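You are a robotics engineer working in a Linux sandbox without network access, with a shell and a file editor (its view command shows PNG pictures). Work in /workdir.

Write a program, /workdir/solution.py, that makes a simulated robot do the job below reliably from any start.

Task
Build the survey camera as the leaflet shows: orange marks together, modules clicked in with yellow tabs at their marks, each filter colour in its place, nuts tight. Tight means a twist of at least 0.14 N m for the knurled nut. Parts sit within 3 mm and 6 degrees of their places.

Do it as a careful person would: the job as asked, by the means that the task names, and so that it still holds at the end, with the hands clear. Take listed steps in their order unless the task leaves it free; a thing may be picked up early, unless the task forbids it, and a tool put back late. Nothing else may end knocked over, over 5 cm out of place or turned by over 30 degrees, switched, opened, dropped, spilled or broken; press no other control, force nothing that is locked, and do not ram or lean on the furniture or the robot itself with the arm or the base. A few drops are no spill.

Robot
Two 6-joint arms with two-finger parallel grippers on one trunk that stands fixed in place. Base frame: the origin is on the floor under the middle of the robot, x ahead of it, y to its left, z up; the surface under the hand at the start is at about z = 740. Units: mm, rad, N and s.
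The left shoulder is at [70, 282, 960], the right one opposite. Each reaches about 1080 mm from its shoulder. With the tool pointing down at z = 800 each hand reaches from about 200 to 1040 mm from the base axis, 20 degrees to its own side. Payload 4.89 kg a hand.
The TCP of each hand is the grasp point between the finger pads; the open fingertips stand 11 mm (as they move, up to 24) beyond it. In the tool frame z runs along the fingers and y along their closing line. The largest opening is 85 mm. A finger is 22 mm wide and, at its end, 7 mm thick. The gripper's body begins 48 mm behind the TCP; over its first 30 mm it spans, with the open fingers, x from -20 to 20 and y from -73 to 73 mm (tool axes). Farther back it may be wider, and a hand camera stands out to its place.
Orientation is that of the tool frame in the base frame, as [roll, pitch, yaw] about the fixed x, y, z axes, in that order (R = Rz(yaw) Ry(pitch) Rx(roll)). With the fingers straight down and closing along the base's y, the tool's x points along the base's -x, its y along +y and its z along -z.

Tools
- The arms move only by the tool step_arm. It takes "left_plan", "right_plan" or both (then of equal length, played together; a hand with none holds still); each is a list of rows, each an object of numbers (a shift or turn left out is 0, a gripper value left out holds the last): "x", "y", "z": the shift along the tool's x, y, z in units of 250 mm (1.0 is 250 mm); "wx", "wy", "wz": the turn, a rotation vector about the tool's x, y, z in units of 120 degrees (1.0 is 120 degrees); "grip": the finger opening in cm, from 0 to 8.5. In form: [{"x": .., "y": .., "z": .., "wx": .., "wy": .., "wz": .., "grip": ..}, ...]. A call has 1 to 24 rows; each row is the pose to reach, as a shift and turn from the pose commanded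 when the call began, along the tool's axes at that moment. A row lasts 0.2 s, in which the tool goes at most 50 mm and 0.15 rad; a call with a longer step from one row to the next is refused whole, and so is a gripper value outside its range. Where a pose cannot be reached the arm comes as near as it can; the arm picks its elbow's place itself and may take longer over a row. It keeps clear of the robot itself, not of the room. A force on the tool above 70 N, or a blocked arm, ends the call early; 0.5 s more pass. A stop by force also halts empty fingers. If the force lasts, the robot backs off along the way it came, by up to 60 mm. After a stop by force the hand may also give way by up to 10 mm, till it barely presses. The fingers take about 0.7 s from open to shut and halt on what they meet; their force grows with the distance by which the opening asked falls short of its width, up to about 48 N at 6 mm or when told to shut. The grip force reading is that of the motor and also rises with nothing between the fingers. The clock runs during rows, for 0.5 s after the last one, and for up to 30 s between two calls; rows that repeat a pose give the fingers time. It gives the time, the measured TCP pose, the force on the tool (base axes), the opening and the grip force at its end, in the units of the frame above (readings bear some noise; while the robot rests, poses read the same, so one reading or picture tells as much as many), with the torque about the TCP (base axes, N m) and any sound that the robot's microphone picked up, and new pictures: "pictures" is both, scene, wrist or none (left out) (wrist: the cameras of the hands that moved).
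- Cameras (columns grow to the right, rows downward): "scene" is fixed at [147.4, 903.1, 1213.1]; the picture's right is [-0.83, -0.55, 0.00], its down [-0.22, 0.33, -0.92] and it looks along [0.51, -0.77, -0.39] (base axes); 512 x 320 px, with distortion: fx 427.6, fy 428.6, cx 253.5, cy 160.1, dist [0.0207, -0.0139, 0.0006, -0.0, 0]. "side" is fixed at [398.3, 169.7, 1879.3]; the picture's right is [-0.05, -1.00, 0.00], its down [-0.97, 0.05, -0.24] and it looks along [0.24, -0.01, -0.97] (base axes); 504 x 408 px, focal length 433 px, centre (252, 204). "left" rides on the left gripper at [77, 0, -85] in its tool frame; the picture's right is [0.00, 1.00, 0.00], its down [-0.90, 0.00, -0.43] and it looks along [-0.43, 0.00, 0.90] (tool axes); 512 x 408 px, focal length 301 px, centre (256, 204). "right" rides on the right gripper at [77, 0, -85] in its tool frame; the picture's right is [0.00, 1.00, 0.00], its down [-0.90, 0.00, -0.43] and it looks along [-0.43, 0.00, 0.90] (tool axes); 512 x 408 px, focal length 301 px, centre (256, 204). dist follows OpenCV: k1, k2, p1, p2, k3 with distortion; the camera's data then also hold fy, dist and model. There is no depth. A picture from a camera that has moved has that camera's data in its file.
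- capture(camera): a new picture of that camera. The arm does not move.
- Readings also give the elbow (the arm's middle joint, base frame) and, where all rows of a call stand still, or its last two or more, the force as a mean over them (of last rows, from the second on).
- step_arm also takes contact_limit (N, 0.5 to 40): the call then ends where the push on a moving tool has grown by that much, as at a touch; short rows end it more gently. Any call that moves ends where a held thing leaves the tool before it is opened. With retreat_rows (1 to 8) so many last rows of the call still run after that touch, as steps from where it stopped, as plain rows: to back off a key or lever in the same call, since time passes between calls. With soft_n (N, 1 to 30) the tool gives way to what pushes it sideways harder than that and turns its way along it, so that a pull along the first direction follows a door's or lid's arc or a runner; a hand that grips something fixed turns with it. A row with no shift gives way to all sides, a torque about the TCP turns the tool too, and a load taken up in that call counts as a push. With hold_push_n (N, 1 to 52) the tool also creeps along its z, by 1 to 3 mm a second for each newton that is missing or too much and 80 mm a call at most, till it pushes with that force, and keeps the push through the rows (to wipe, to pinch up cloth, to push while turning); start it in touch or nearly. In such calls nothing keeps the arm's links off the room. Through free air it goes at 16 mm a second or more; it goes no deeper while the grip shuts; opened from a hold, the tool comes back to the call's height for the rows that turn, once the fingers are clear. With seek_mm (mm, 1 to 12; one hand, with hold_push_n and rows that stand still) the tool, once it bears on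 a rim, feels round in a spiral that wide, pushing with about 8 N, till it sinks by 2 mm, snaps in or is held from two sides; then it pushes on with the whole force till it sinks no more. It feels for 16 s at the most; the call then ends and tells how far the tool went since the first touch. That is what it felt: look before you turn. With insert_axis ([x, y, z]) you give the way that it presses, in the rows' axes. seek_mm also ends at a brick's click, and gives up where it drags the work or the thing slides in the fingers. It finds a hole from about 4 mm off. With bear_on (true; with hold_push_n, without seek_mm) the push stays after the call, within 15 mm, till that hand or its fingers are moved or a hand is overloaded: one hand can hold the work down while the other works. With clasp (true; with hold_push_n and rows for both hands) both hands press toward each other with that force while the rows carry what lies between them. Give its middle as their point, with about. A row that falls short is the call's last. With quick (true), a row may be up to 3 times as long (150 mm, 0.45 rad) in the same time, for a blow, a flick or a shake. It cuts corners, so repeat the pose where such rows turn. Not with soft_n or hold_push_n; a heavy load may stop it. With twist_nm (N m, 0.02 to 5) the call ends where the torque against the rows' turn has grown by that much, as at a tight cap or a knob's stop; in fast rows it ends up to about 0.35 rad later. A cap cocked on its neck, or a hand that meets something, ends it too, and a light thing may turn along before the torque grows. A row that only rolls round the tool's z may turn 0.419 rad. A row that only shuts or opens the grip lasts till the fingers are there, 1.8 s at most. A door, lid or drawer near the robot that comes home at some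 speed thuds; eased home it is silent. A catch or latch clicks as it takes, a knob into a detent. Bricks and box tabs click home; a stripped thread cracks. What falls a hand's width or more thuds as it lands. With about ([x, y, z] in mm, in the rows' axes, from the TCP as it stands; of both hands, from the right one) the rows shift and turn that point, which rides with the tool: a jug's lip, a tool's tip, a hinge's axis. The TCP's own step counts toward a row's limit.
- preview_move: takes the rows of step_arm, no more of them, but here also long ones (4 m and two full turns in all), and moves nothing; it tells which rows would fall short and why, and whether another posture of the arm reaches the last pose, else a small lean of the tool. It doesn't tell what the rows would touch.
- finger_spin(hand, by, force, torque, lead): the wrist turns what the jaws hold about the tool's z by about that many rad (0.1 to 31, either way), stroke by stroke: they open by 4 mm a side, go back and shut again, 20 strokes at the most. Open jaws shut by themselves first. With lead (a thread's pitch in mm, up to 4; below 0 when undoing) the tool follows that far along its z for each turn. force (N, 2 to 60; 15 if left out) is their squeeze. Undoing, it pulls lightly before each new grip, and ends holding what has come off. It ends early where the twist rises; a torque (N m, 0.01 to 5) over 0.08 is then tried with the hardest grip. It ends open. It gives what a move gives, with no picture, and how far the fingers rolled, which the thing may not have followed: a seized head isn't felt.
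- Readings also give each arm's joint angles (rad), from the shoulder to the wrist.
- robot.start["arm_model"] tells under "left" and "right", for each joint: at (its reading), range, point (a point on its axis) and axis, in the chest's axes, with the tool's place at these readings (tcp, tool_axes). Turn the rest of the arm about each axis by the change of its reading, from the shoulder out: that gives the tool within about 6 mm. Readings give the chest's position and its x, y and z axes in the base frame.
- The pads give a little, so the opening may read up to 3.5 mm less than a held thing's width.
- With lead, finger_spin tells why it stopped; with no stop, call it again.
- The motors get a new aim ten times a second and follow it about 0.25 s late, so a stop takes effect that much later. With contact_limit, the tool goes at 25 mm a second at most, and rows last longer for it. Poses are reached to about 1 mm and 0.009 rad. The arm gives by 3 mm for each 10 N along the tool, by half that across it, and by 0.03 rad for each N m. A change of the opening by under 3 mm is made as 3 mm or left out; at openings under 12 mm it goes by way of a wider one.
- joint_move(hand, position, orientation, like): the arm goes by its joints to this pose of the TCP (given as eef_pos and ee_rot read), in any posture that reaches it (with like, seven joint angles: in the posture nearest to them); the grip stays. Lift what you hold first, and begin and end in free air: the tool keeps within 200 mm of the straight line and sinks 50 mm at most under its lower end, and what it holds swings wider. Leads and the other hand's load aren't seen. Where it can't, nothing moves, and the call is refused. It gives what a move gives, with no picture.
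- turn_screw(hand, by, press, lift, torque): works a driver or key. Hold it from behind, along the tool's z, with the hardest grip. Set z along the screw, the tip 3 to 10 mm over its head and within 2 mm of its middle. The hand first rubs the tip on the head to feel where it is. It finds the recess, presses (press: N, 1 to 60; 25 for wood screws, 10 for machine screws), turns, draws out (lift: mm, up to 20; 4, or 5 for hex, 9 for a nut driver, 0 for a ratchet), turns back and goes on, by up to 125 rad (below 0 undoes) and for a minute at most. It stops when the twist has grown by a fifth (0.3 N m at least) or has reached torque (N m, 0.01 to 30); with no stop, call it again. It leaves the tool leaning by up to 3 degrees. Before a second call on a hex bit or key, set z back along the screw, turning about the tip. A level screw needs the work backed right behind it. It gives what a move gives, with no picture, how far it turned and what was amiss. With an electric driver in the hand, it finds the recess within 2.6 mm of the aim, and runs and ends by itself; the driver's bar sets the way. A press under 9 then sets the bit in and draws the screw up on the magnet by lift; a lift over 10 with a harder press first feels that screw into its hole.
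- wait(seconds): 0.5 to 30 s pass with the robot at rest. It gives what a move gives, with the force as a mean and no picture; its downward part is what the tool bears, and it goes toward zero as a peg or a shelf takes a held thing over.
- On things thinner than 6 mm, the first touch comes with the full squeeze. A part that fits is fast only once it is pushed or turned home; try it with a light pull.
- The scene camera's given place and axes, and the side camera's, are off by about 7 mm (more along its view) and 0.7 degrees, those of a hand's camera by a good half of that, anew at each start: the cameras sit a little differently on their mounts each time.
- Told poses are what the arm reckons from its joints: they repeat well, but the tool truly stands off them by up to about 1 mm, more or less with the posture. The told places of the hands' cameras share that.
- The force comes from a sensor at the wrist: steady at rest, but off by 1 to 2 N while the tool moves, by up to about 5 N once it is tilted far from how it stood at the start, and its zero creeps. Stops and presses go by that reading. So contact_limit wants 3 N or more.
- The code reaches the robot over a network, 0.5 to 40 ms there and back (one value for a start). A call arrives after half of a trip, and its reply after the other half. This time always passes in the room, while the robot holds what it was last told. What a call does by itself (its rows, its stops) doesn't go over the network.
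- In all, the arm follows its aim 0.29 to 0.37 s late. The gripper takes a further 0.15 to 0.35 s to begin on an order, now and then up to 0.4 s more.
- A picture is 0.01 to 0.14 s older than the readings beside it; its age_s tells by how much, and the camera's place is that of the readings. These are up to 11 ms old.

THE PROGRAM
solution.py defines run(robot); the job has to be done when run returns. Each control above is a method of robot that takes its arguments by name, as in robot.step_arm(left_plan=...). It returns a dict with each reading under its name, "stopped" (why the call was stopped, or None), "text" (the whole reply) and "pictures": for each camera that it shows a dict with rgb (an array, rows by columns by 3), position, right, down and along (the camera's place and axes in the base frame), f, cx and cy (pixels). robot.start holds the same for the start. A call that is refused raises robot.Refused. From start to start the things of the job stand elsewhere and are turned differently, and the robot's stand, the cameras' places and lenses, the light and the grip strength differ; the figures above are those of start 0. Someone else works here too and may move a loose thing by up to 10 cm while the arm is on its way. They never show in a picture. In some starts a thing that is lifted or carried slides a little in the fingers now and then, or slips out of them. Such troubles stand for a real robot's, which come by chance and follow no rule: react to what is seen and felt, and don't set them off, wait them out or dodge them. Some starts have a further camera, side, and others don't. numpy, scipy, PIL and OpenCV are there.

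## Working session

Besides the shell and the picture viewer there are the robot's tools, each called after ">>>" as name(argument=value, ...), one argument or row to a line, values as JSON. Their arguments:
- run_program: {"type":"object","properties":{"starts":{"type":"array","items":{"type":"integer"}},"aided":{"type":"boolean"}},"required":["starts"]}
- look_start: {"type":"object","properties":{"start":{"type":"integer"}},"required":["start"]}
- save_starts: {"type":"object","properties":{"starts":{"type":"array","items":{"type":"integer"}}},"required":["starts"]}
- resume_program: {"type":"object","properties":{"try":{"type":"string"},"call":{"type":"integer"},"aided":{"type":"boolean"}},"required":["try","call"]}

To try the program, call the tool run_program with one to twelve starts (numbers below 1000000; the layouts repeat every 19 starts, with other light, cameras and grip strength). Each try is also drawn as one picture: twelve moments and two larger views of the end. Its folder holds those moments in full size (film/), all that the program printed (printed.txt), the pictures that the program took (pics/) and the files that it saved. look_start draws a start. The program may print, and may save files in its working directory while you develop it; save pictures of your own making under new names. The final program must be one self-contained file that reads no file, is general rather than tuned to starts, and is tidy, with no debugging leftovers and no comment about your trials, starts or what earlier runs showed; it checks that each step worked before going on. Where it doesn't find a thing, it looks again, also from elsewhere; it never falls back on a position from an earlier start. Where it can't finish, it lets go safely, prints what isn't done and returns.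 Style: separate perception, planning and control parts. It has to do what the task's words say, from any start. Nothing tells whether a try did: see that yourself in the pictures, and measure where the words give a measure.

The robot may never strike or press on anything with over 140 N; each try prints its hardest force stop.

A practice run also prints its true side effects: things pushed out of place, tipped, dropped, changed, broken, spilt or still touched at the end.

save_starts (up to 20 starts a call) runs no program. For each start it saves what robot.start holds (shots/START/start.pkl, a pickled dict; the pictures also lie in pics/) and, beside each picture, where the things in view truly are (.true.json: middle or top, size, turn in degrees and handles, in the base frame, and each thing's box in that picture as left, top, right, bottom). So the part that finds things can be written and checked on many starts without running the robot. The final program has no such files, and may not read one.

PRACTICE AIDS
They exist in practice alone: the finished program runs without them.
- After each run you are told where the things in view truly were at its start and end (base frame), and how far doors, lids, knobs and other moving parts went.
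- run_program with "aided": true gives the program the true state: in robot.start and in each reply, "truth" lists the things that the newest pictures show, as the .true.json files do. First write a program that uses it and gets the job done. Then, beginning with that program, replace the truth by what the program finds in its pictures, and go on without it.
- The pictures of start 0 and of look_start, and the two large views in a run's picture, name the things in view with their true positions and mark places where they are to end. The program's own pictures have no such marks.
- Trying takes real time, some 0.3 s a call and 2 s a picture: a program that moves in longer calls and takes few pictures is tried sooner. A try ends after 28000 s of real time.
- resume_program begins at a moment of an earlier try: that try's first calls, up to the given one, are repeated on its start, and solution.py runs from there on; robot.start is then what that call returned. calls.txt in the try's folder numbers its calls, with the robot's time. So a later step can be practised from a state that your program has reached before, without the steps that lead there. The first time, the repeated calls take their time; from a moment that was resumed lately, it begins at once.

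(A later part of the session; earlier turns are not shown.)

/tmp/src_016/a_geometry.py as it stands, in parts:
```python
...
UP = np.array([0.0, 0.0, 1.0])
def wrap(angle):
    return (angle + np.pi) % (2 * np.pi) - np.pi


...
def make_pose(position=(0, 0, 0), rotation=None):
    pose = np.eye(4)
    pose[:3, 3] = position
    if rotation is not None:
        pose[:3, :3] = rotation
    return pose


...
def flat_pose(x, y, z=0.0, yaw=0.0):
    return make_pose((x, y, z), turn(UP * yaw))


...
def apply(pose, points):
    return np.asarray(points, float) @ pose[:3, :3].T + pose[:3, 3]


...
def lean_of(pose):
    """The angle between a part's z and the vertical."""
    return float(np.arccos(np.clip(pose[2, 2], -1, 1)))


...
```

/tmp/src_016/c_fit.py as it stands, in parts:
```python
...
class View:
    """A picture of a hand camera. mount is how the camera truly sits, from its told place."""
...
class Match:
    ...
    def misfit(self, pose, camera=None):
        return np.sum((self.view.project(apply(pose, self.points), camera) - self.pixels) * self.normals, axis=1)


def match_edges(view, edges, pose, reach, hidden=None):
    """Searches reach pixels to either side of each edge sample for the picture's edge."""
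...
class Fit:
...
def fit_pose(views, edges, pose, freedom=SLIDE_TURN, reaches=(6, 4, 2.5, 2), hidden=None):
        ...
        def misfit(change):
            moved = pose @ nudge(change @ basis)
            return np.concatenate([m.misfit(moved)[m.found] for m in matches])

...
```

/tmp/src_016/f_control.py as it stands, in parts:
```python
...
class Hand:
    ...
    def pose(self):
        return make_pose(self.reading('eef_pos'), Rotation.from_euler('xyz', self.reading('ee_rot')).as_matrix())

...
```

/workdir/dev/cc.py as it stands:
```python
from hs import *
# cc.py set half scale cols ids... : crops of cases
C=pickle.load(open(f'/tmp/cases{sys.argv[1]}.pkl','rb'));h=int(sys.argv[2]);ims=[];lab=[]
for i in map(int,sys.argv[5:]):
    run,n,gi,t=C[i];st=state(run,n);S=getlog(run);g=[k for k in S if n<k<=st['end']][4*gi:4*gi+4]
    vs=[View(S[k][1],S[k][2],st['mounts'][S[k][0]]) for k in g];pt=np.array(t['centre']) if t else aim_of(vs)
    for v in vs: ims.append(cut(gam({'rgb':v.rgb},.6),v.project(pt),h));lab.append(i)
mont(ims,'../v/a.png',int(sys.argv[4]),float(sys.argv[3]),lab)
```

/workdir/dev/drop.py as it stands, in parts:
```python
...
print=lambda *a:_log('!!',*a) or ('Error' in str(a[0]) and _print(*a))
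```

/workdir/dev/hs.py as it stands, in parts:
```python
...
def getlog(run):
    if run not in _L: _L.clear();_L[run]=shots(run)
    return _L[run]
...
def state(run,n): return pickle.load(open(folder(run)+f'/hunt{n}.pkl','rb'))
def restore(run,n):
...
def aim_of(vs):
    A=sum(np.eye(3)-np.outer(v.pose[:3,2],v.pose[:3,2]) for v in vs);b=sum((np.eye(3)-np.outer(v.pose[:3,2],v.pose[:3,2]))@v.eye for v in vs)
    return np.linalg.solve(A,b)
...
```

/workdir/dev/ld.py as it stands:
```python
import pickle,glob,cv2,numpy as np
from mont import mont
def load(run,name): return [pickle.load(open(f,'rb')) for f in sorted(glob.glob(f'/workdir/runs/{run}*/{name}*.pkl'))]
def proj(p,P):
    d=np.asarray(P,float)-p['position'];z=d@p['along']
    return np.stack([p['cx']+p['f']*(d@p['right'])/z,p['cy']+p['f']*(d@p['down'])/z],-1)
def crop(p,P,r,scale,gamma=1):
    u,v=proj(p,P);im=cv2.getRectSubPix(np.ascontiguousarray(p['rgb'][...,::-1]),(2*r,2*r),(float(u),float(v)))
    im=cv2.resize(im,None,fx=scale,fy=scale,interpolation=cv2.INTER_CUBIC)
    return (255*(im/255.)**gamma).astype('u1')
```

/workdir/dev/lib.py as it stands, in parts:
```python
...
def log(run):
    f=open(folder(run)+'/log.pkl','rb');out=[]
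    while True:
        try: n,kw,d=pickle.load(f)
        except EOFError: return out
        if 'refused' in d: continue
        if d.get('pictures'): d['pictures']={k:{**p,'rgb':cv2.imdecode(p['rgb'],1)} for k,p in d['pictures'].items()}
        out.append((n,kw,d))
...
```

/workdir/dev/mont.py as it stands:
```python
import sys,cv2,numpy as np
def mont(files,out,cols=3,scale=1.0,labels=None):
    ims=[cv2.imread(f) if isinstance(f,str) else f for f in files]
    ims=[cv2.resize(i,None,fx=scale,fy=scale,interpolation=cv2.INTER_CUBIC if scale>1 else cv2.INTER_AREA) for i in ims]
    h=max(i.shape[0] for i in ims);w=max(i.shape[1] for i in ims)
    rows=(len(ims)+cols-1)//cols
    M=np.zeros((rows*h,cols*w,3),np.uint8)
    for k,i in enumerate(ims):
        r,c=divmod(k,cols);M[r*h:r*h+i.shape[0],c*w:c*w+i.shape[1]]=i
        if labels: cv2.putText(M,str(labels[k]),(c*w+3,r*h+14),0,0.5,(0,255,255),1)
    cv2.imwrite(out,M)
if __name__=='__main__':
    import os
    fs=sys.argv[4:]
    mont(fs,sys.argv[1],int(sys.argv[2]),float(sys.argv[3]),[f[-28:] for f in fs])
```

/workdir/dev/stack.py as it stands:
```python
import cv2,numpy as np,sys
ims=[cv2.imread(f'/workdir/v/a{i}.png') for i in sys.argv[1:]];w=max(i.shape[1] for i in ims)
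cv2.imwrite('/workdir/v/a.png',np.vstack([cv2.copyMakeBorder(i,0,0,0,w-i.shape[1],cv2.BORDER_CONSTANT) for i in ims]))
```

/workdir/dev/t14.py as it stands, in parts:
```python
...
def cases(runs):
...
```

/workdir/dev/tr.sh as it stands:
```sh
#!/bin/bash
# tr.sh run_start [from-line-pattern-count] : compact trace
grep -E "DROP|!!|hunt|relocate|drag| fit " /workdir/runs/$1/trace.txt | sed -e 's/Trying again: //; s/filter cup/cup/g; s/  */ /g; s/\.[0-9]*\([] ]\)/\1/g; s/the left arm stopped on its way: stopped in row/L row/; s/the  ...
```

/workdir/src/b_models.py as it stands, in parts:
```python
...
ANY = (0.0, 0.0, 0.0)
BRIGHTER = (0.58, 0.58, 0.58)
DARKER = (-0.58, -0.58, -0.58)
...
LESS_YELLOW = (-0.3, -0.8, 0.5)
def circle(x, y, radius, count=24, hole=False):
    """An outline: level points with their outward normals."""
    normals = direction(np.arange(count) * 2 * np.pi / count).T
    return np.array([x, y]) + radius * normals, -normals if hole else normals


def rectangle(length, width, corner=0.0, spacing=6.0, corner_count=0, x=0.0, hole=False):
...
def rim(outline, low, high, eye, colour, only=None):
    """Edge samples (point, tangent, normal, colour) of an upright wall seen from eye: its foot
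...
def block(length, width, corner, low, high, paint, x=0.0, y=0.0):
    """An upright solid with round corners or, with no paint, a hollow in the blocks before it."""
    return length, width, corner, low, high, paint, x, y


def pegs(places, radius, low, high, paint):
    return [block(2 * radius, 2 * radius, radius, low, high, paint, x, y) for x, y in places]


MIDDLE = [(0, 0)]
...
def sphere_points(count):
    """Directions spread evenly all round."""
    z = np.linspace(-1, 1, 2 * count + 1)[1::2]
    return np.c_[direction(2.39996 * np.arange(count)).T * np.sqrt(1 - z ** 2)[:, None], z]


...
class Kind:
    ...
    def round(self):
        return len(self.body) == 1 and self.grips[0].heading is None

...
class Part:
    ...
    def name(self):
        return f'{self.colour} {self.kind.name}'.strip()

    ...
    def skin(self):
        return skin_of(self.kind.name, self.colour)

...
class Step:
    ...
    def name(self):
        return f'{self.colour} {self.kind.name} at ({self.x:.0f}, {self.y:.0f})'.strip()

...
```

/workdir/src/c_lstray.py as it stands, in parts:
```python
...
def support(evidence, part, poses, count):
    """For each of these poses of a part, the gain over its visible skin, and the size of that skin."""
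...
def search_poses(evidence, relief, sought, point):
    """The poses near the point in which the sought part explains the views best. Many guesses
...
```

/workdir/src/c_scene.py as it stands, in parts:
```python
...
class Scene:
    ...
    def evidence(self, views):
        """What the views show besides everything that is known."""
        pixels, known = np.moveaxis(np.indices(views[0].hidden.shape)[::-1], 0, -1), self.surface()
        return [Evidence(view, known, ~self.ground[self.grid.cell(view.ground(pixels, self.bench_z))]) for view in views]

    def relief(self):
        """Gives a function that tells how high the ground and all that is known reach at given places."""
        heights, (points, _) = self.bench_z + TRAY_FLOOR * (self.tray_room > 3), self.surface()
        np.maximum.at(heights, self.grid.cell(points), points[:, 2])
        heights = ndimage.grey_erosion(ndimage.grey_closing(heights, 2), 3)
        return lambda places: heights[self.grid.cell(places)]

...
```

View /workdir/v/a.png

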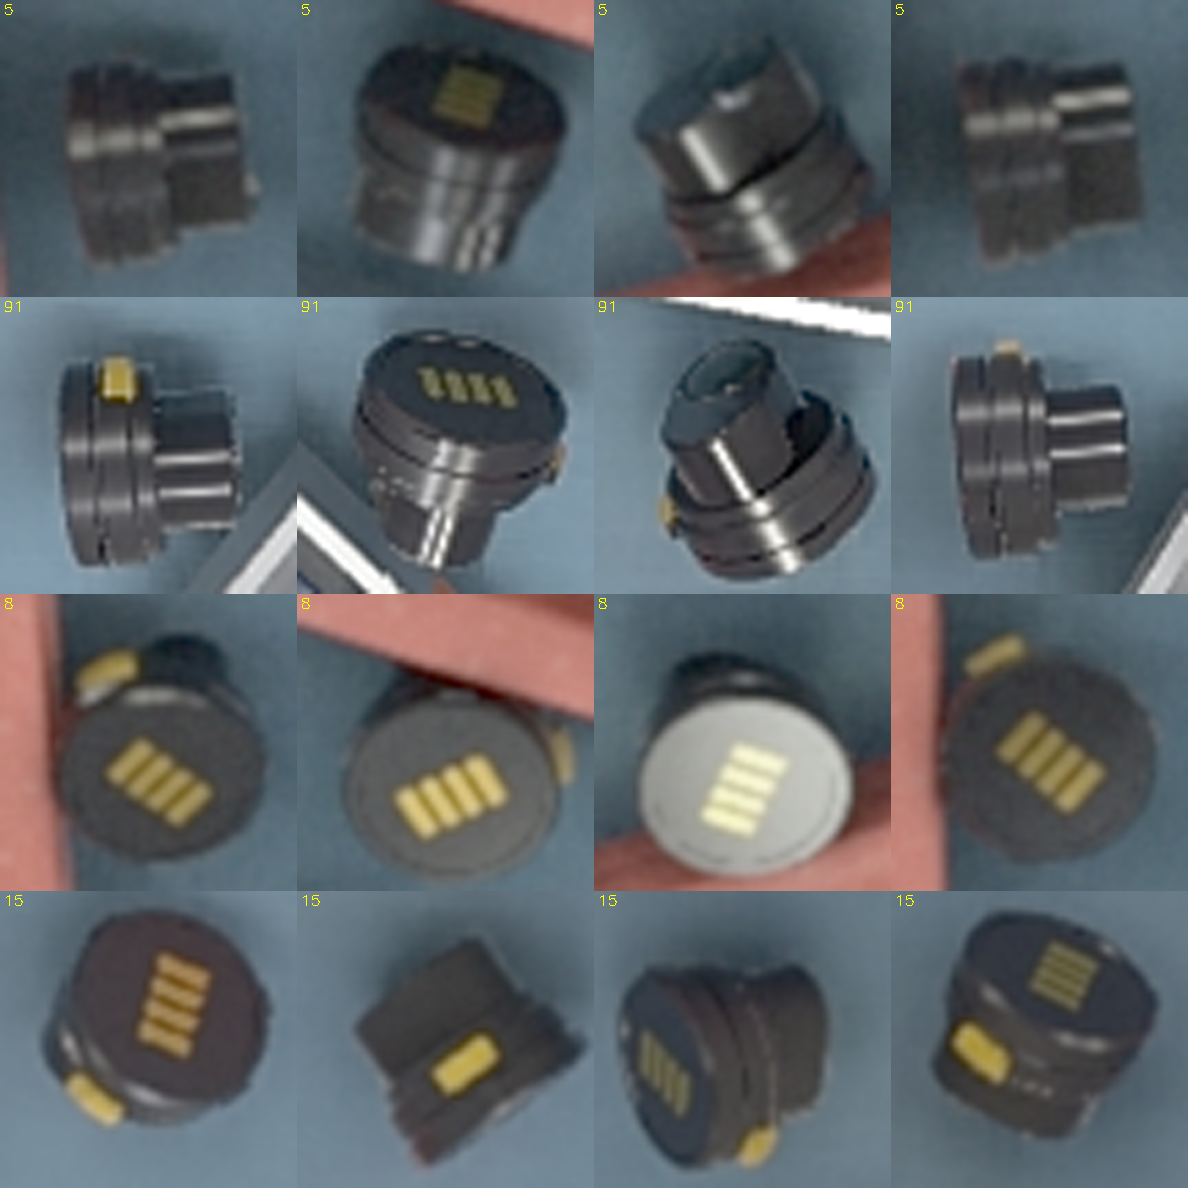

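```bash
cd /workdir/dev; python3 - <<'E'
import pickle
C=pickle.load(open('/tmp/casesB.pkl','rb'))
print('; '.join(f"{i} {r[0][3:]}/{r[1]} {r[3] and (r[3]['name'][-3:],r[3]['tilt'])}" for i,r in enumerate(C) if r[0] in('17_45','17_50','17_48','17_53','17_54','17_43','17_46') ).replace("'",'').replace('None','-'))
E
```

```text
0 43/455 (ver, 0); 1 43/546 -; 2 43/623 -; 3 43/702 -; 4 43/743 -; 24 45/39 (cup, 0); 25 45/105 (ard, 3); 26 45/492 (ver, 0); 27 45/580 -; 28 45/659 -; 29 45/701 -; 30 45/780 -; 31 45/1042 -; 32 45/1119 -; 33 46/224 (ule, 0); 34 46/447 (ver, 7); 35 46/544 -; 36 46/583 -; 37 46/621 -; 38 46/698 -; 39 46/740 -; 40 46/930 (nut, 0); 41 46/972 (nut, 0); 55 48/239 -; 56 48/279 (cup, 180); 57 48/317 (cup, 180); 58 48/359 (cup, 180); 59 48/400 (cup, 180); 60 48/439 (cup, 180); 61 48/477 (cup, 180); 62 48/515 (cup, 180); 63 48/553 (cup, 180); 64 48/596 (cup, 180); 65 48/638 (cup, 180); 66 48/679 (cup, 180); 67 48/719 (cup, 180); 68 48/761 (cup, 180); 69 48/801 (cup, 180); 70 48/840 (cup, 180); 71 48/882 (cup, 180); 72 48/921 (cup, 180); 73 48/999 (cup, 180); 74 48/1039 (cup, 180); 75 48/1081 (cup, 180); 76 48/1121 (cup, 180); 96 50/339 (ver, 0); 97 50/434 -; 98 50/474 -; 99 50/554 -; 100 50/630 -; 101 50/672 -; 102 50/836 -; 103 50/875 -; 104 50/946 -; 105 50/986 -; 106 50/1025 -; 107 50/1063 -; 108 50/1257 -; 109 50/1299 -; 110 50/1419 -; 111 50/1461 -; 112 50/1502 -; 113 50/1543 -; 114 50/1581 -; 115 50/1743 -; 116 50/1783 -; 138 53/234 -; 139 53/234 -; 140 53/234 -; 141 53/319 (cup, 53); 142 53/319 -; 143 53/319 -; 144 53/383 -; 145 53/392 (cup, 53); 146 53/433 -; 147 53/442 (cup, 0); 148 53/504 -; 149 53/504 -; 150 53/533 -; 151 53/591 -; 152 53/601 -; 153 53/610 -; 154 53/649 -; 155 53/649 -; 156 53/649 -; 157 53/677 -; 158 53/730 -; 159 53/730 -; 160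 53/730 -; 161 53/785 -; 162 53/785 -; 163 53/838 -; 164 53/838 -; 165 53/892 -; 166 53/892 -; 167 53/922 -; 168 53/932 -; 169 53/971 -; 170 53/1040 (cup, 180); 171 53/1105 -; 172 53/1114 (cup, 180); 173 53/1201 -; 174 53/1211 -; 175 53/1220 -; 176 53/1288 -; 177 53/1297 -; 178 53/1492 -; 179 54/239 (ule, 0); 180 54/303 (cup, 53); 181 54/346 (cup, 0); 182 54/409 (cup, 0); 183 54/473 (cup, 38); 184 54/551 (cup, 0); 185 54/653 (cup, 0); 186 54/713 (cup, 45); 187 54/754 (cup, 180); 188 54/798 (cup, 180); 189 54/836 (cup, 180); 190 54/874 (cup, 180); 191 54/915 (cup, 180); 192 54/959 (cup, 180); 193 54/1001 (cup, 180); 194 54/1035 (cup, 180); 195 54/1073 (cup, 180); 196 54/1116 (cup, 180); 197 54/1156 (cup, 180); 198 54/1234 (cup, 180); 199 54/1318 (cup, 180); 200 54/1359 (cup, 180); 201 54/1397 -; 202 54/1439 (cup, 180); 203 54/1477 (cup, 180); 204 54/1516 (cup, 180); 205 54/1554 (cup, 180)
```

```bash
cd /workdir/dev; python3 cc.py B 36 4.2 4 141 186 187; cp ../v/a.png ../v/a1.png; python3 cc.py B 19 8 4 105 99; cp ../v/a.png ../v/a2.png; python3 stack.py 1 2; ./tr.sh 017_start53 | awk '/DROP/{n++} n>=1' | cut -c1-130 | head -24
```

```text
#213 DROP green cup way [681 -54] tilt 0.0
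!! the green cup slipped from the fingers.
#234-264 hunt green cup -> None
#266 t499 fit R purple cup [ 583 -313 748 0 ] -> purple cup at (46, -25) cost 3 tilt 0 w31 slants 0 0 gaps 44 44.5
#287 t532 fit R blue cup [ 513 -265 740 0 ] -> blue cup at (-46, -25) cost 6 tilt 0 w31 slants 0 0 gaps 44 44.5
#298 DROP blue cup seat [691 23] tilt 0
!! the blue cup slipped from the fingers.
#319-347 hunt green cup -> None
#347-356 hunt blue cup -> [678 37 767 42 60] s0 stray True
#358 t709 relocate L blue cup [678 37 767 -36] -> [672 150 748 -15 ] cost 110 tilt 30 w31 slants 33 30 gaps 44 44.5
!! the fingers did not close on the blue cup.
#383-392 hunt green cup -> None
#392-401 hunt blue cup -> [674 37 767 43 58] s0 stray True
#403 t825 relocate R blue cup [674 37 767 -40] -> [672 150 748 30 ] cost 112 tilt 24 w31 slants 34 24 gaps 44 44.5
#433-442 hunt green cup -> None
#442-452 hunt blue cup -> [672 150 748 0 0 ] s0 stray False
#454 t964 fit L white cup [ 640 -206 748 -45 ] -> white cup at (46, 25) cost 2 tilt 0 w31 slants 0 0 gaps 44 44.5
!! the white cup at (46, 25) does not show in its place.
#504-533 hunt green cup -> None
#533-543 hunt white cup -> [1083 -331 769 -77 151] s0 stray True
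#545 t1178 fit L blue cup [672 150 748 -15 ] -> blue cup at (-46, -25) cost 2 tilt 0 w31 slants 0 0 gaps 44 44.5
#562 t1208 fit L yellow cup [826 1 740 -15 ] -> yellow cup at (0, -25) cost 17 tilt 0 w31 slants 0 0 gaps 44 44.5
#570 DROP yellow cup way [772 -13] tilt 0.0
!! the yellow cup slipped from the fingers.
```

View /workdir/v/a.png

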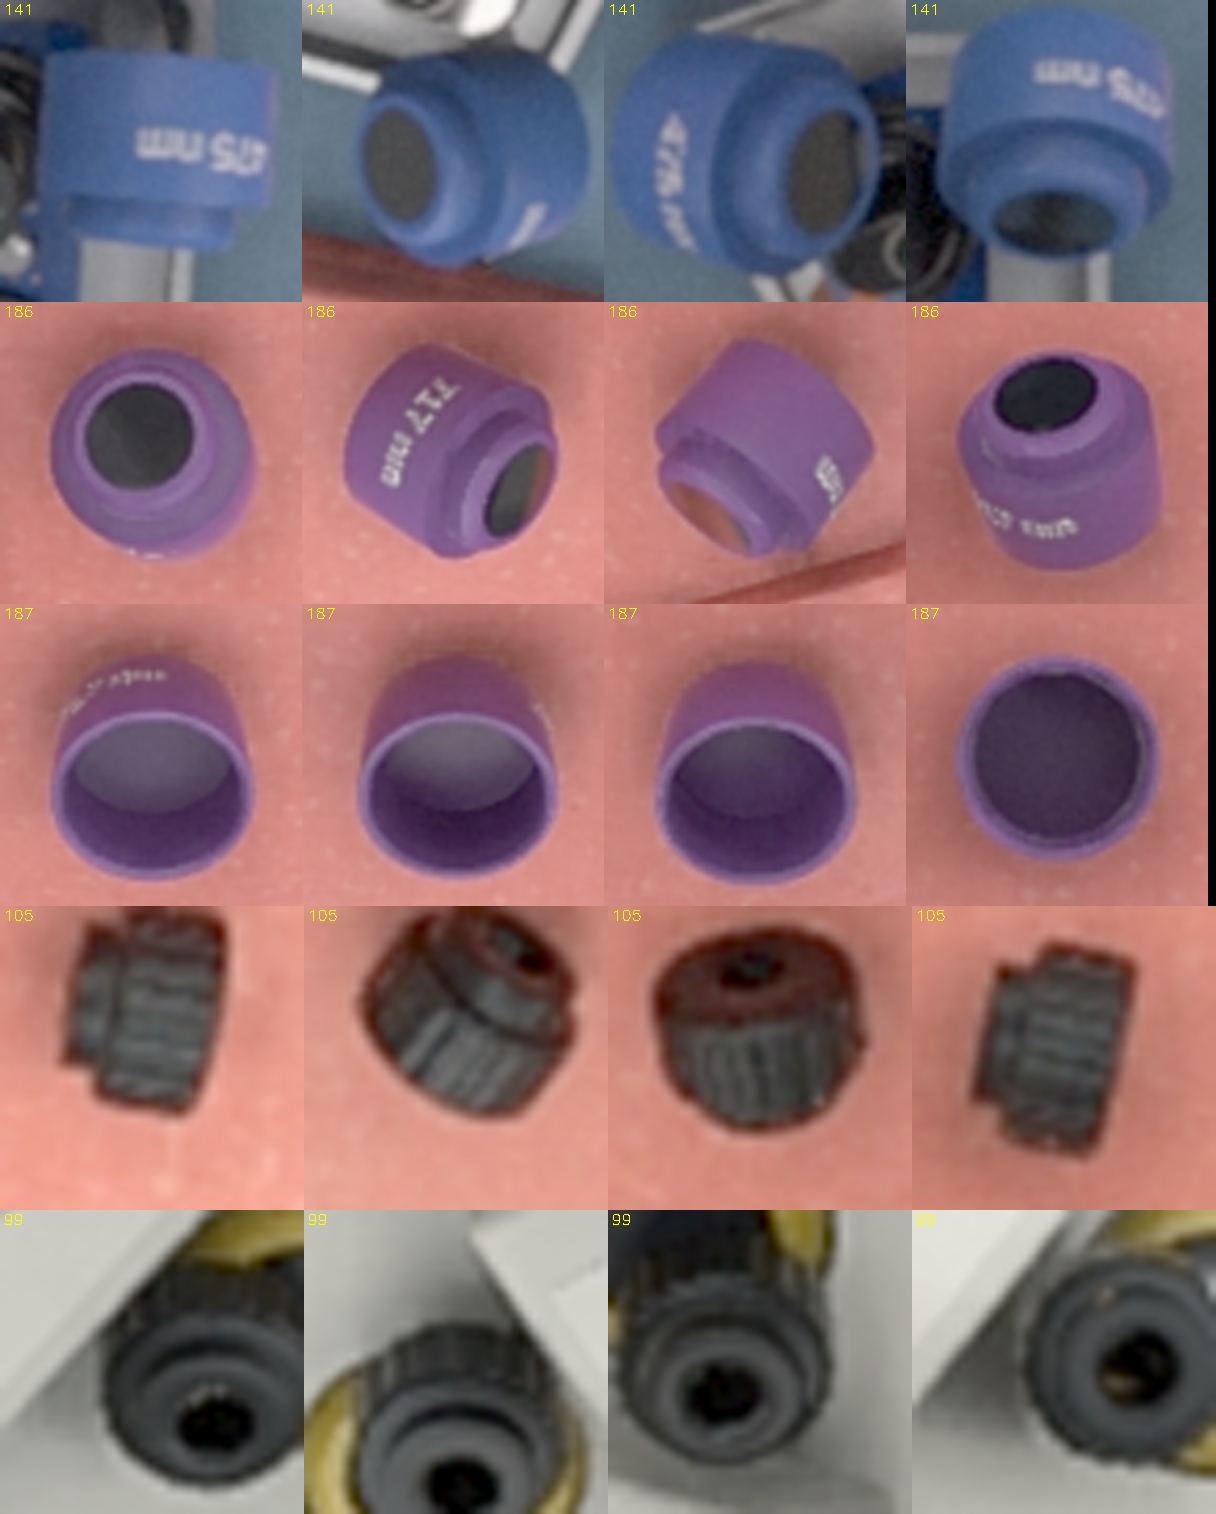

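```bash
cd /workdir/dev; cat ed.py; cat > proto.py <<'E'
from hs import *
import time
def within(b,x,y,z,margin=0.0):
    length,width,corner,low,high,_,mx,my=b
    return (np.hypot(np.maximum(abs(x-mx)-length/2+corner,0),np.maximum(abs(y-my)-width/2+corner,0))<=corner-margin)&(z>low+margin)&(z<high-margin)
@functools.lru_cache(None)
def outl(l,w,c): return rectangle(l,w,c,2.5,round(0.6*c))
def contour(blocks,eye,tag=False):
    rows=[]
    for i,(length,width,corner,low,high,*_) in enumerate(blocks):
        points,normals=outl(length,width,corner)
        facing=np.sum((eye[:2]-points)*normals,axis=1)
        for z,up in((low,-1),(high,1)):
            r=rim((points,normals),z,z,eye,ANY);r[:,8]=up
            rows.append(r[(facing>0)!=(up*(eye[2]-z)>0)])
        for k in np.flatnonzero(facing*np.roll(facing,1)<0):
            k-=abs(facing[k-1])<abs(facing[k])
            rows+=[[*points[k],z,*UP,*normals[k],0,*ANY] for z in np.arange(low+1,high,2.0)]
    rows=np.vstack(rows)
    probes=rows[:,None,:3]+np.linspace(-24,24,25)[:,None]*eye/np.linalg.norm(eye)
    return rows[~np.any([within(b,*probes.T,0.2) for b in blocks],axis=(0,1))]
def marking(outline,z,up,eye,colour,only=None):
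    rows=rim(outline,z,z,eye,colour,only)
    return rows if up*(eye[2]-z)>0.25*np.linalg.norm(eye) else rows[:0]
D=dict(m_r=12.6,m_lo=0.3,m_hi=7.7,s_r=11.5,s_hi=10.5,b_l=13.1,b_w=20.8,b_hi=19.4,k_l=12,k_w=6,
       c_r=15.8,c_lo=.3,c_hi=18.3,t_r=12.0,t_hi=23.5,g_r=8.35,g_z=24.5,i_r=14.2,
       n_r=8.7,n_lo=3.4,n_hi=11.3,o_r=6.5,o_lo=0.2,u_r=3.3,h_r=2.75,h_z=11.7)
def mod_e(eye):
    B=pegs(MIDDLE,D['m_r'],D['m_lo'],D['m_hi'],'dark')+pegs(MIDDLE,D['s_r'],7,D['s_hi'],'dark')+[block(D['b_l'],D['b_w'],6.5,8,D['b_hi'],'dark')]
    return np.vstack([contour(B,eye),marking(rectangle(D['k_l'],D['k_w'],spacing=2),0,-1,eye,LESS_YELLOW)])
def cup_e(eye):
    B=pegs(MIDDLE,D['c_r'],D['c_lo'],D['c_hi'],'dark')+pegs(MIDDLE,D['t_r'],18,D['t_hi'],'dark')
    return np.vstack([contour(B,eye),marking(circle(0,0,D['g_r']),D['g_z'],1,eye,ANY),marking(circle(0,0,D['i_r']),0,-1,eye,BRIGHTER)])
def nut_e(eye):
    B=pegs(MIDDLE,D['n_r'],D['n_lo'],D['n_hi'],'dark')+pegs(MIDDLE,D['o_r'],D['o_lo'],4,'dark')
    return np.vstack([contour(B,eye),marking(circle(0,0,D['h_r'],10),D['h_z'],1,eye,BRIGHTER),marking(circle(0,0,D['u_r'],10),0,-1,eye,BRIGHTER),marking(circle(0,0,D['o_r'],16),0,-1,eye,DARKER,'near')])
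EDG={'module':mod_e,'filter cup':cup_e,'nut':nut_e}
ALL=(5,5,5,.3,.3,.3)
def brute(vs,sought,c,n=60):
    k=sought.kind;out=[]
    for a in sphere_points(n):
        R=Rotation.align_vectors([a],[UP])[0].as_matrix()
        for yaw in ([0] if k.round else np.arange(3)*np.pi/3):
            p=make_pose(c,R)@flat_pose(0,0,-k.height/2,yaw)
            out.append(fit_pose(vs,EDG[k.name],p,ALL,(6,4,3)))
    out.sort(key=lambda f:-f.score)
    out=[fit_pose(vs,EDG[k.name],f.pose,ALL,(4,3,2,2)) for f in out[:25]]
    return sorted(out,key=lambda f:-f.score)
if __name__=='__main__':
    C=pickle.load(open(f'/tmp/cases{sys.argv[1]}.pkl','rb'))
    for i in map(int,sys.argv[2:]):
        run,n,gi,t=C[i];fn=f'/tmp/cc{sys.argv[1]}{i}.pkl'
        sc,views,sought,groups,mk=restore(run,n);vs=[mk(k) for k in groups[gi]];pt=aim_of(vs)
        ev=sc.evidence(vs);rel=sc.relief();P=search_poses(ev,rel,sought,pt);c=apply(P[0],UP*sought.kind.height/2);t0=time.time()
        F=brute(vs,sought,c);ax=F[0].pose[:3,2];other=next((f for f in F if f.pose[:3,2]@ax<.85),None)
        g=lambda p:(lambda a:round(float(a[0][0]/(a[1][0]+.05)),2))(support(ev,sought,p[None],sought.skin.exposed.shape[1]))
        print(i,sought.name[-6:],'paint',round(np.degrees(lean_of(P[0]))),g(P[0]),'| edge',round(np.degrees(lean_of(F[0].pose))),round(F[0].score,2),g(F[0].pose),'hits',sum(f.pose[:3,2]@ax>.98 for f in F),'| next',other and (round(np.degrees(lean_of(other.pose))),round(other.score,2),g(other.pose)),*(('TRUE',t['tilt'],(apply(F[0].pose,UP*sought.kind.height/2)-t['centre']).round(0)) if t else (apply(F[0].pose,UP*sought.kind.height/2).round(),)),f'{time.time()-t0:.0f}s',flush=True)
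        S=getlog(run);st=state(run,n)
        pickle.dump((sought.kind.name,F[0].pose,[(S[k][1],S[k][2],st['mounts'][S[k][0]]) for k in groups[gi]]),open(fn,'wb'))
E
export OMP_NUM_THREADS=1; (python3 proto.py B 5 6 8 13 16 22 46 50 80 56 141 186 187 > /tmp/o1 &  python3 proto.py B 82 88 91 94 95 119 121 122 105 99 100 107 98 103 > /tmp/o2; wait); cat /tmp/o1 /tmp/o2
```

```text
def sub(s,a,b,n=1):
    assert s.count(a)>=1,a
    return s.replace(a,b) if n==0 else s.replace(a,b,n)
def between(s,a,b,new):
    i=s.index(a);j=s.index(b,i) if b else len(s);return s[:i]+new+s[j:]
class F:
    def __init__(s,p): s.p='/workdir/src/'+p+'.py';s.s=open(s.p).read()
    def sub(s,a,b,n=1): s.s=sub(s.s,a,b,n);return s
    def between(s,a,b,new): s.s=between(s.s,a,b,new);return s
    def save(s): open(s.p,'w').write(s.s)
5 module paint 20 0.75 | edge 91 0.68 0.71 hits 11 | next (22, 0.51, 0.68) TRUE 90 [-0.  1.  1.] 4s
6 module paint 120 0.56 | edge 122 0.88 0.47 hits 16 | next (56, 0.53, 0.39) TRUE 122 [-1.  1.  1.] 5s
8 module paint 178 0.5 | edge 179 0.66 0.49 hits 11 | next (58, 0.53, 0.3) TRUE 180 [-1.  1.  0.] 4s
13 module paint 24 0.64 | edge 86 0.74 0.66 hits 11 | next (51, 0.57, 0.63) TRUE 90 [-1. -1.  1.] 5s
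16 module paint 17 0.54 | edge 121 0.87 0.63 hits 13 | next (37, 0.48, 0.39) TRUE 122 [-1. -1.  1.] 5s
22 module paint 40 0.74 | edge 36 0.86 0.63 hits 14 | next (70, 0.57, 0.54) TRUE 36 [-1. -0.  1.] 5s
46 module paint 23 0.47 | edge 78 0.87 0.46 hits 6 | next (37, 0.58, 0.4) TRUE 77 [-0.  0.  0.] 4s
50 module paint 88 0.76 | edge 90 0.85 0.64 hits 9 | next (32, 0.59, 0.6) TRUE 90 [-1.  1.  2.] 4s
80 module paint 37 0.7 | edge 89 0.77 0.72 hits 12 | next (42, 0.48, 0.69) TRUE 90 [-0.  1.  0.] 5s
56 er cup paint 102 0.63 | edge 178 0.75 0.51 hits 4 | next (7, 0.54, 0.36) TRUE 180 [-0. -1.  1.] 2s
141 er cup paint 10 -0.77 | edge 75 0.28 -0.87 hits 1 | next (72, 0.28, -0.88) TRUE 53 [ 11.   5. -16.] 2s
186 er cup paint 105 0.68 | edge 44 0.88 0.66 hits 2 | next (136, 0.57, 0.55) TRUE 45 [-1. -0.  0.] 2s
187 er cup paint 98 0.64 | edge 179 0.77 0.48 hits 6 | next (3, 0.65, 0.33) TRUE 180 [-0. -0.  1.] 2s
82 module paint 91 0.66 | edge 84 0.64 0.63 hits 6 | next (34, 0.47, 0.55) TRUE 90 [-0.  1. -0.] 5s
88 module paint 18 0.72 | edge 91 0.84 0.68 hits 11 | next (29, 0.57, 0.72) TRUE 90 [-0.  1.  1.] 5s
91 module paint 87 0.72 | edge 89 0.85 0.72 hits 12 | next (13, 0.51, 0.59) TRUE 90 [0. 0. 1.] 5s
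94 module paint 40 0.52 | edge 96 0.75 0.44 hits 8 | next (34, 0.57, 0.45) TRUE 95 [0. 1. 0.] 5s
95 module paint 40 0.58 | edge 111 0.79 0.52 hits 5 | next (41, 0.57, 0.52) TRUE 112 [0. 1. 0.] 5s
119 module paint 114 0.39 | edge 117 0.76 0.33 hits 10 | next (15, 0.58, 0.23) TRUE 118 [ 0.  0. -0.] 5s
121 module paint 68 0.51 | edge 74 0.59 0.48 hits 1 | next (26, 0.55, 0.37) TRUE 90 [-0.  1. -3.] 5s
122 module paint 50 0.37 | edge 95 0.76 0.37 hits 6 | next (67, 0.52, 0.32) TRUE 96 [ 0. -0.  1.] 5s
105 nut paint 86 0.42 | edge 92 0.89 0.41 hits 4 | next (106, 0.56, 0.38) [744. 138. 757.] 1s
99 nut paint 10 0.33 | edge 178 0.74 0.3 hits 7 | next (6, 0.64, 0.32) [782. -41. 785.] 2s
100 nut paint 178 0.75 | edge 179 0.91 0.72 hits 5 | next (7, 0.83, 0.76) [796.  38. 747.] 2s
107 nut paint 4 0.49 | edge 179 0.93 0.49 hits 6 | next (6, 0.84, 0.51) [700. 179. 755.] 2s
98 nut paint 5 0.77 | edge 2 0.98 0.75 hits 8 | next (171, 0.75, 0.72) [ 673. -101.  747.] 2s
103 nut paint 8 0.77 | edge 2 0.97 0.75 hits 9 | next (176, 0.77, 0.7) [ 730. -144.  747.] 2s
```

```bash
cd /workdir/dev; cat > tune.py <<'E'
from proto import *
kind=sys.argv[1];cases=[]
for f in glob.glob('/tmp/ccB*.pkl'):
    k,p,vs=pickle.load(open(f,'rb'))
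    if k==kind and not any(x in f for x in('141','121')): cases.append([p,[View(*v) for v in vs]])
E=EDG[kind]
def score(refit=False):
    s=[]
    for c in cases:
        p=fit_pose(c[1],E,c[0],ALL,(2.5,2)).pose
        if refit:c[0]=p
        M=[match_edges(v,E,p,2) for v in c[1]]
        s.append(np.mean(np.concatenate([m.found*np.exp(-m.misfit(p)**2/.6) for m in M])))
    return np.mean(s)
best=score(True);print(best)
for rnd,step in enumerate((.5,.3,.2)):
    for k in D:
        if k[0] not in {'module':'msbk','filter cup':'ctgi','nut':'nouh'}[kind]: continue
        for d in(step,-step):
            while True:
                D[k]+=d;s=score()
                if s>best+.001: best=s
                else: D[k]-=d;break
    best=score(True);print(round(best,3),{k:round(v,1) for k,v in D.items() if k[0] in {'module':'msbk','filter cup':'ctgi','nut':'nouh'}[kind]},flush=True)
E
export OMP_NUM_THREADS=1; (python3 tune.py module > /tmp/o1 &  (python3 tune.py nut; python3 tune.py "filter cup") > /tmp/o2; wait); cat /tmp/o1 /tmp/o2; sed -n 30,112p ../src/a_geometry.py
```

```text
0.6593258874289795
0.67 {'m_r': 12.6, 'm_lo': 0.3, 'm_hi': 7.7, 's_r': 11.5, 's_hi': 10.5, 'b_l': 13.1, 'b_w': 20.3, 'b_hi': 19.4, 'k_l': 11.5, 'k_w': 6.5}
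0.685 {'m_r': 12.3, 'm_lo': 0.0, 'm_hi': 8.0, 's_r': 11.2, 's_hi': 10.5, 'b_l': 13.1, 'b_w': 20.3, 'b_hi': 19.4, 'k_l': 11.5, 'k_w': 6.5}
0.687 {'m_r': 12.3, 'm_lo': 0.0, 'm_hi': 7.8, 's_r': 11.2, 's_hi': 10.5, 'b_l': 13.1, 'b_w': 20.3, 'b_hi': 19.4, 'k_l': 11.5, 'k_w': 6.5}
0.7894265189158794
0.795 {'n_r': 8.7, 'n_lo': 3.9, 'n_hi': 11.3, 'o_r': 6.5, 'o_lo': 0.2, 'u_r': 3.3, 'h_r': 2.8, 'h_z': 11.7}
0.805 {'n_r': 8.7, 'n_lo': 3.9, 'n_hi': 11.0, 'o_r': 6.5, 'o_lo': 0.2, 'u_r': 3.0, 'h_r': 2.8, 'h_z': 11.7}
0.806 {'n_r': 8.7, 'n_lo': 3.7, 'n_hi': 11.0, 'o_r': 6.5, 'o_lo': 0.2, 'u_r': 3.0, 'h_r': 2.8, 'h_z': 11.7}
0.6392900339701865
0.667 {'c_r': 15.8, 'c_lo': 0.3, 'c_hi': 17.8, 't_r': 12.5, 't_hi': 23.5, 'g_r': 8.3, 'g_z': 25.0, 'i_r': 14.2}
0.651 {'c_r': 15.8, 'c_lo': 0.3, 'c_hi': 17.8, 't_r': 12.5, 't_hi': 23.5, 'g_r': 8.3, 'g_z': 25.0, 'i_r': 14.2}
0.686 {'c_r': 15.6, 'c_lo': 0.1, 'c_hi': 18.2, 't_r': 12.5, 't_hi': 23.5, 'g_r': 8.3, 'g_z': 25.0, 'i_r': 14.0}
def direction(angle):
    return np.array([np.cos(angle), np.sin(angle)])


def make_pose(position=(0, 0, 0), rotation=None):
    pose = np.eye(4)
    pose[:3, 3] = position
    if rotation is not None:
        pose[:3, :3] = rotation
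    return pose


def turn(rotvec):
    return cv2.Rodrigues(np.array(rotvec, float))[0]


def flat_pose(x, y, z=0.0, yaw=0.0):
    return make_pose((x, y, z), turn(UP * yaw))


def shifted(pose, shift):
    return make_pose(pose[:3, 3] + shift, pose[:3, :3])


def raised(pose, height):
    return shifted(pose, UP * height)


def inverse(pose):
    return make_pose(-pose[:3, :3].T @ pose[:3, 3], pose[:3, :3].T)


def apply(pose, points):
    return np.asarray(points, float) @ pose[:3, :3].T + pose[:3, 3]


def yaw_of(pose):
    return float(np.arctan2(pose[1, 0], pose[0, 0]))


def yaw_between(a, b):
    return wrap(yaw_of(b) - yaw_of(a))


def lean_of(pose):
    """The angle between a part's z and the vertical."""
    return float(np.arccos(np.clip(pose[2, 2], -1, 1)))


def rotvec_between(a, b):
    """The turn from pose a to pose b, in the axes of a."""
    return Rotation.from_matrix(a[:3, :3].T @ b[:3, :3]).as_rotvec()


def apart(a, b):
    """The level distance between two poses."""
    return float(np.linalg.norm(a[:2, 3] - b[:2, 3]))


def tool_pose(position, heading, tilt=0.0):
    """Fingers down, the camera looking toward heading; a tilt swings the tips that way too."""
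    return make_pose(position, turn(UP * heading) @ turn((0, -tilt, 0)) @ np.diag([-1.0, 1.0, -1.0]))


def heading_of(tool):
    return float(np.arctan2(-tool[0, 1], tool[1, 1]))


def slant_of(tool):
    """The angle by which the fingers point otherwise than straight down."""
    return np.pi - lean_of(tool)


def tip_reach(gap):
    """How far the fingertips stand beyond the TCP at this opening."""
    return np.sqrt(57.0 ** 2 - (gap / 2 - 5.5) ** 2) - 32.6


def finger_sections(gap):
    """A finger from its tip to the gripper's body: half width, inner and outer y, and z."""
    inner, tip = gap / 2, tip_reach(gap)
    return [(11, inner, inner + 7.5, tip), (11, inner, inner + 7.5, tip - 18), (11.5, inner, inner + 15, tip - 19),
            (13.5, inner, inner + 18, tip - 37), (19.5, inner, inner + 34, tip - 43), (19.5, 0, 73, -63)]
```

```bash
cd /workdir/dev; cat > gz.py <<'E'
from lib import *
R=[]
for f in sorted(glob.glob('/workdir/runs/01[4-7]*/log.pkl')):
    fh=open(f,'rb');L=[]
    while True:
        try: name,kw,d=pickle.load(fh)
        except EOFError: break
        if 'refused' in d or name=='capture': continue
        d.pop('pictures',None);L.append((name,kw,d))
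    for n,(name,kw,d) in enumerate(L):
        for h in('left','right'):
            r=kw.get(h+'_plan')
            if r and len(r)==1 and r[0].get('grip')==0 and 13<d[h+'_finger_gap']<15 and d[h+'_eef_pos'][2]<788:
                p=L[n-1][2];R.append((p[h+'_eef_pos'][2],d[h+'_eef_pos'][2]-p[h+'_eef_pos'][2],p[h+'_force'][2],d[h+'_force'][2],np.degrees(np.hypot(*[wrap(d[h+'_ee_rot'][0]-np.pi),d[h+'_ee_rot'][1]]))))
R=np.array(R);R=R[R[:,4]<2];print(len(R))
z=np.where(R[:,0]>779,R[:,0]-8,R[:,0])
print(np.percentile(z,[0,10,50,90,100]));print(np.percentile(R[:,1],[0,10,50,75,90,97,100]).round(1));print(np.percentile(R[:,3]-R[:,2],[0,10,50,75,90,97,100]).round(1))
for lo in np.arange(773,776.5,.5):
    m=(z>=lo)&(z<lo+.5)
    if m.any(): print(lo,m.sum(),R[m,1].mean().round(2),(R[m,3]-R[m,2]).mean().round(1),(R[m,3]-R[m,2]).max().round(1))
E
python3 gz.py
```

```text
219
[773.3 773.8 774.4 774.9 775.9]
[-0.1  0.2  1.1  1.6  1.9  2.1  2.6]
[-0.5  0.6  2.4  3.   3.6  3.9  4.9]
773.0 3 1.83 3.9 4.2
773.5 47 1.76 3.4 4.9
774.0 77 1.2 2.4 4.7
774.5 75 0.75 1.7 3.5
775.0 16 0.28 0.8 2.4
775.5 1 -0.1 0.0 0.0
```

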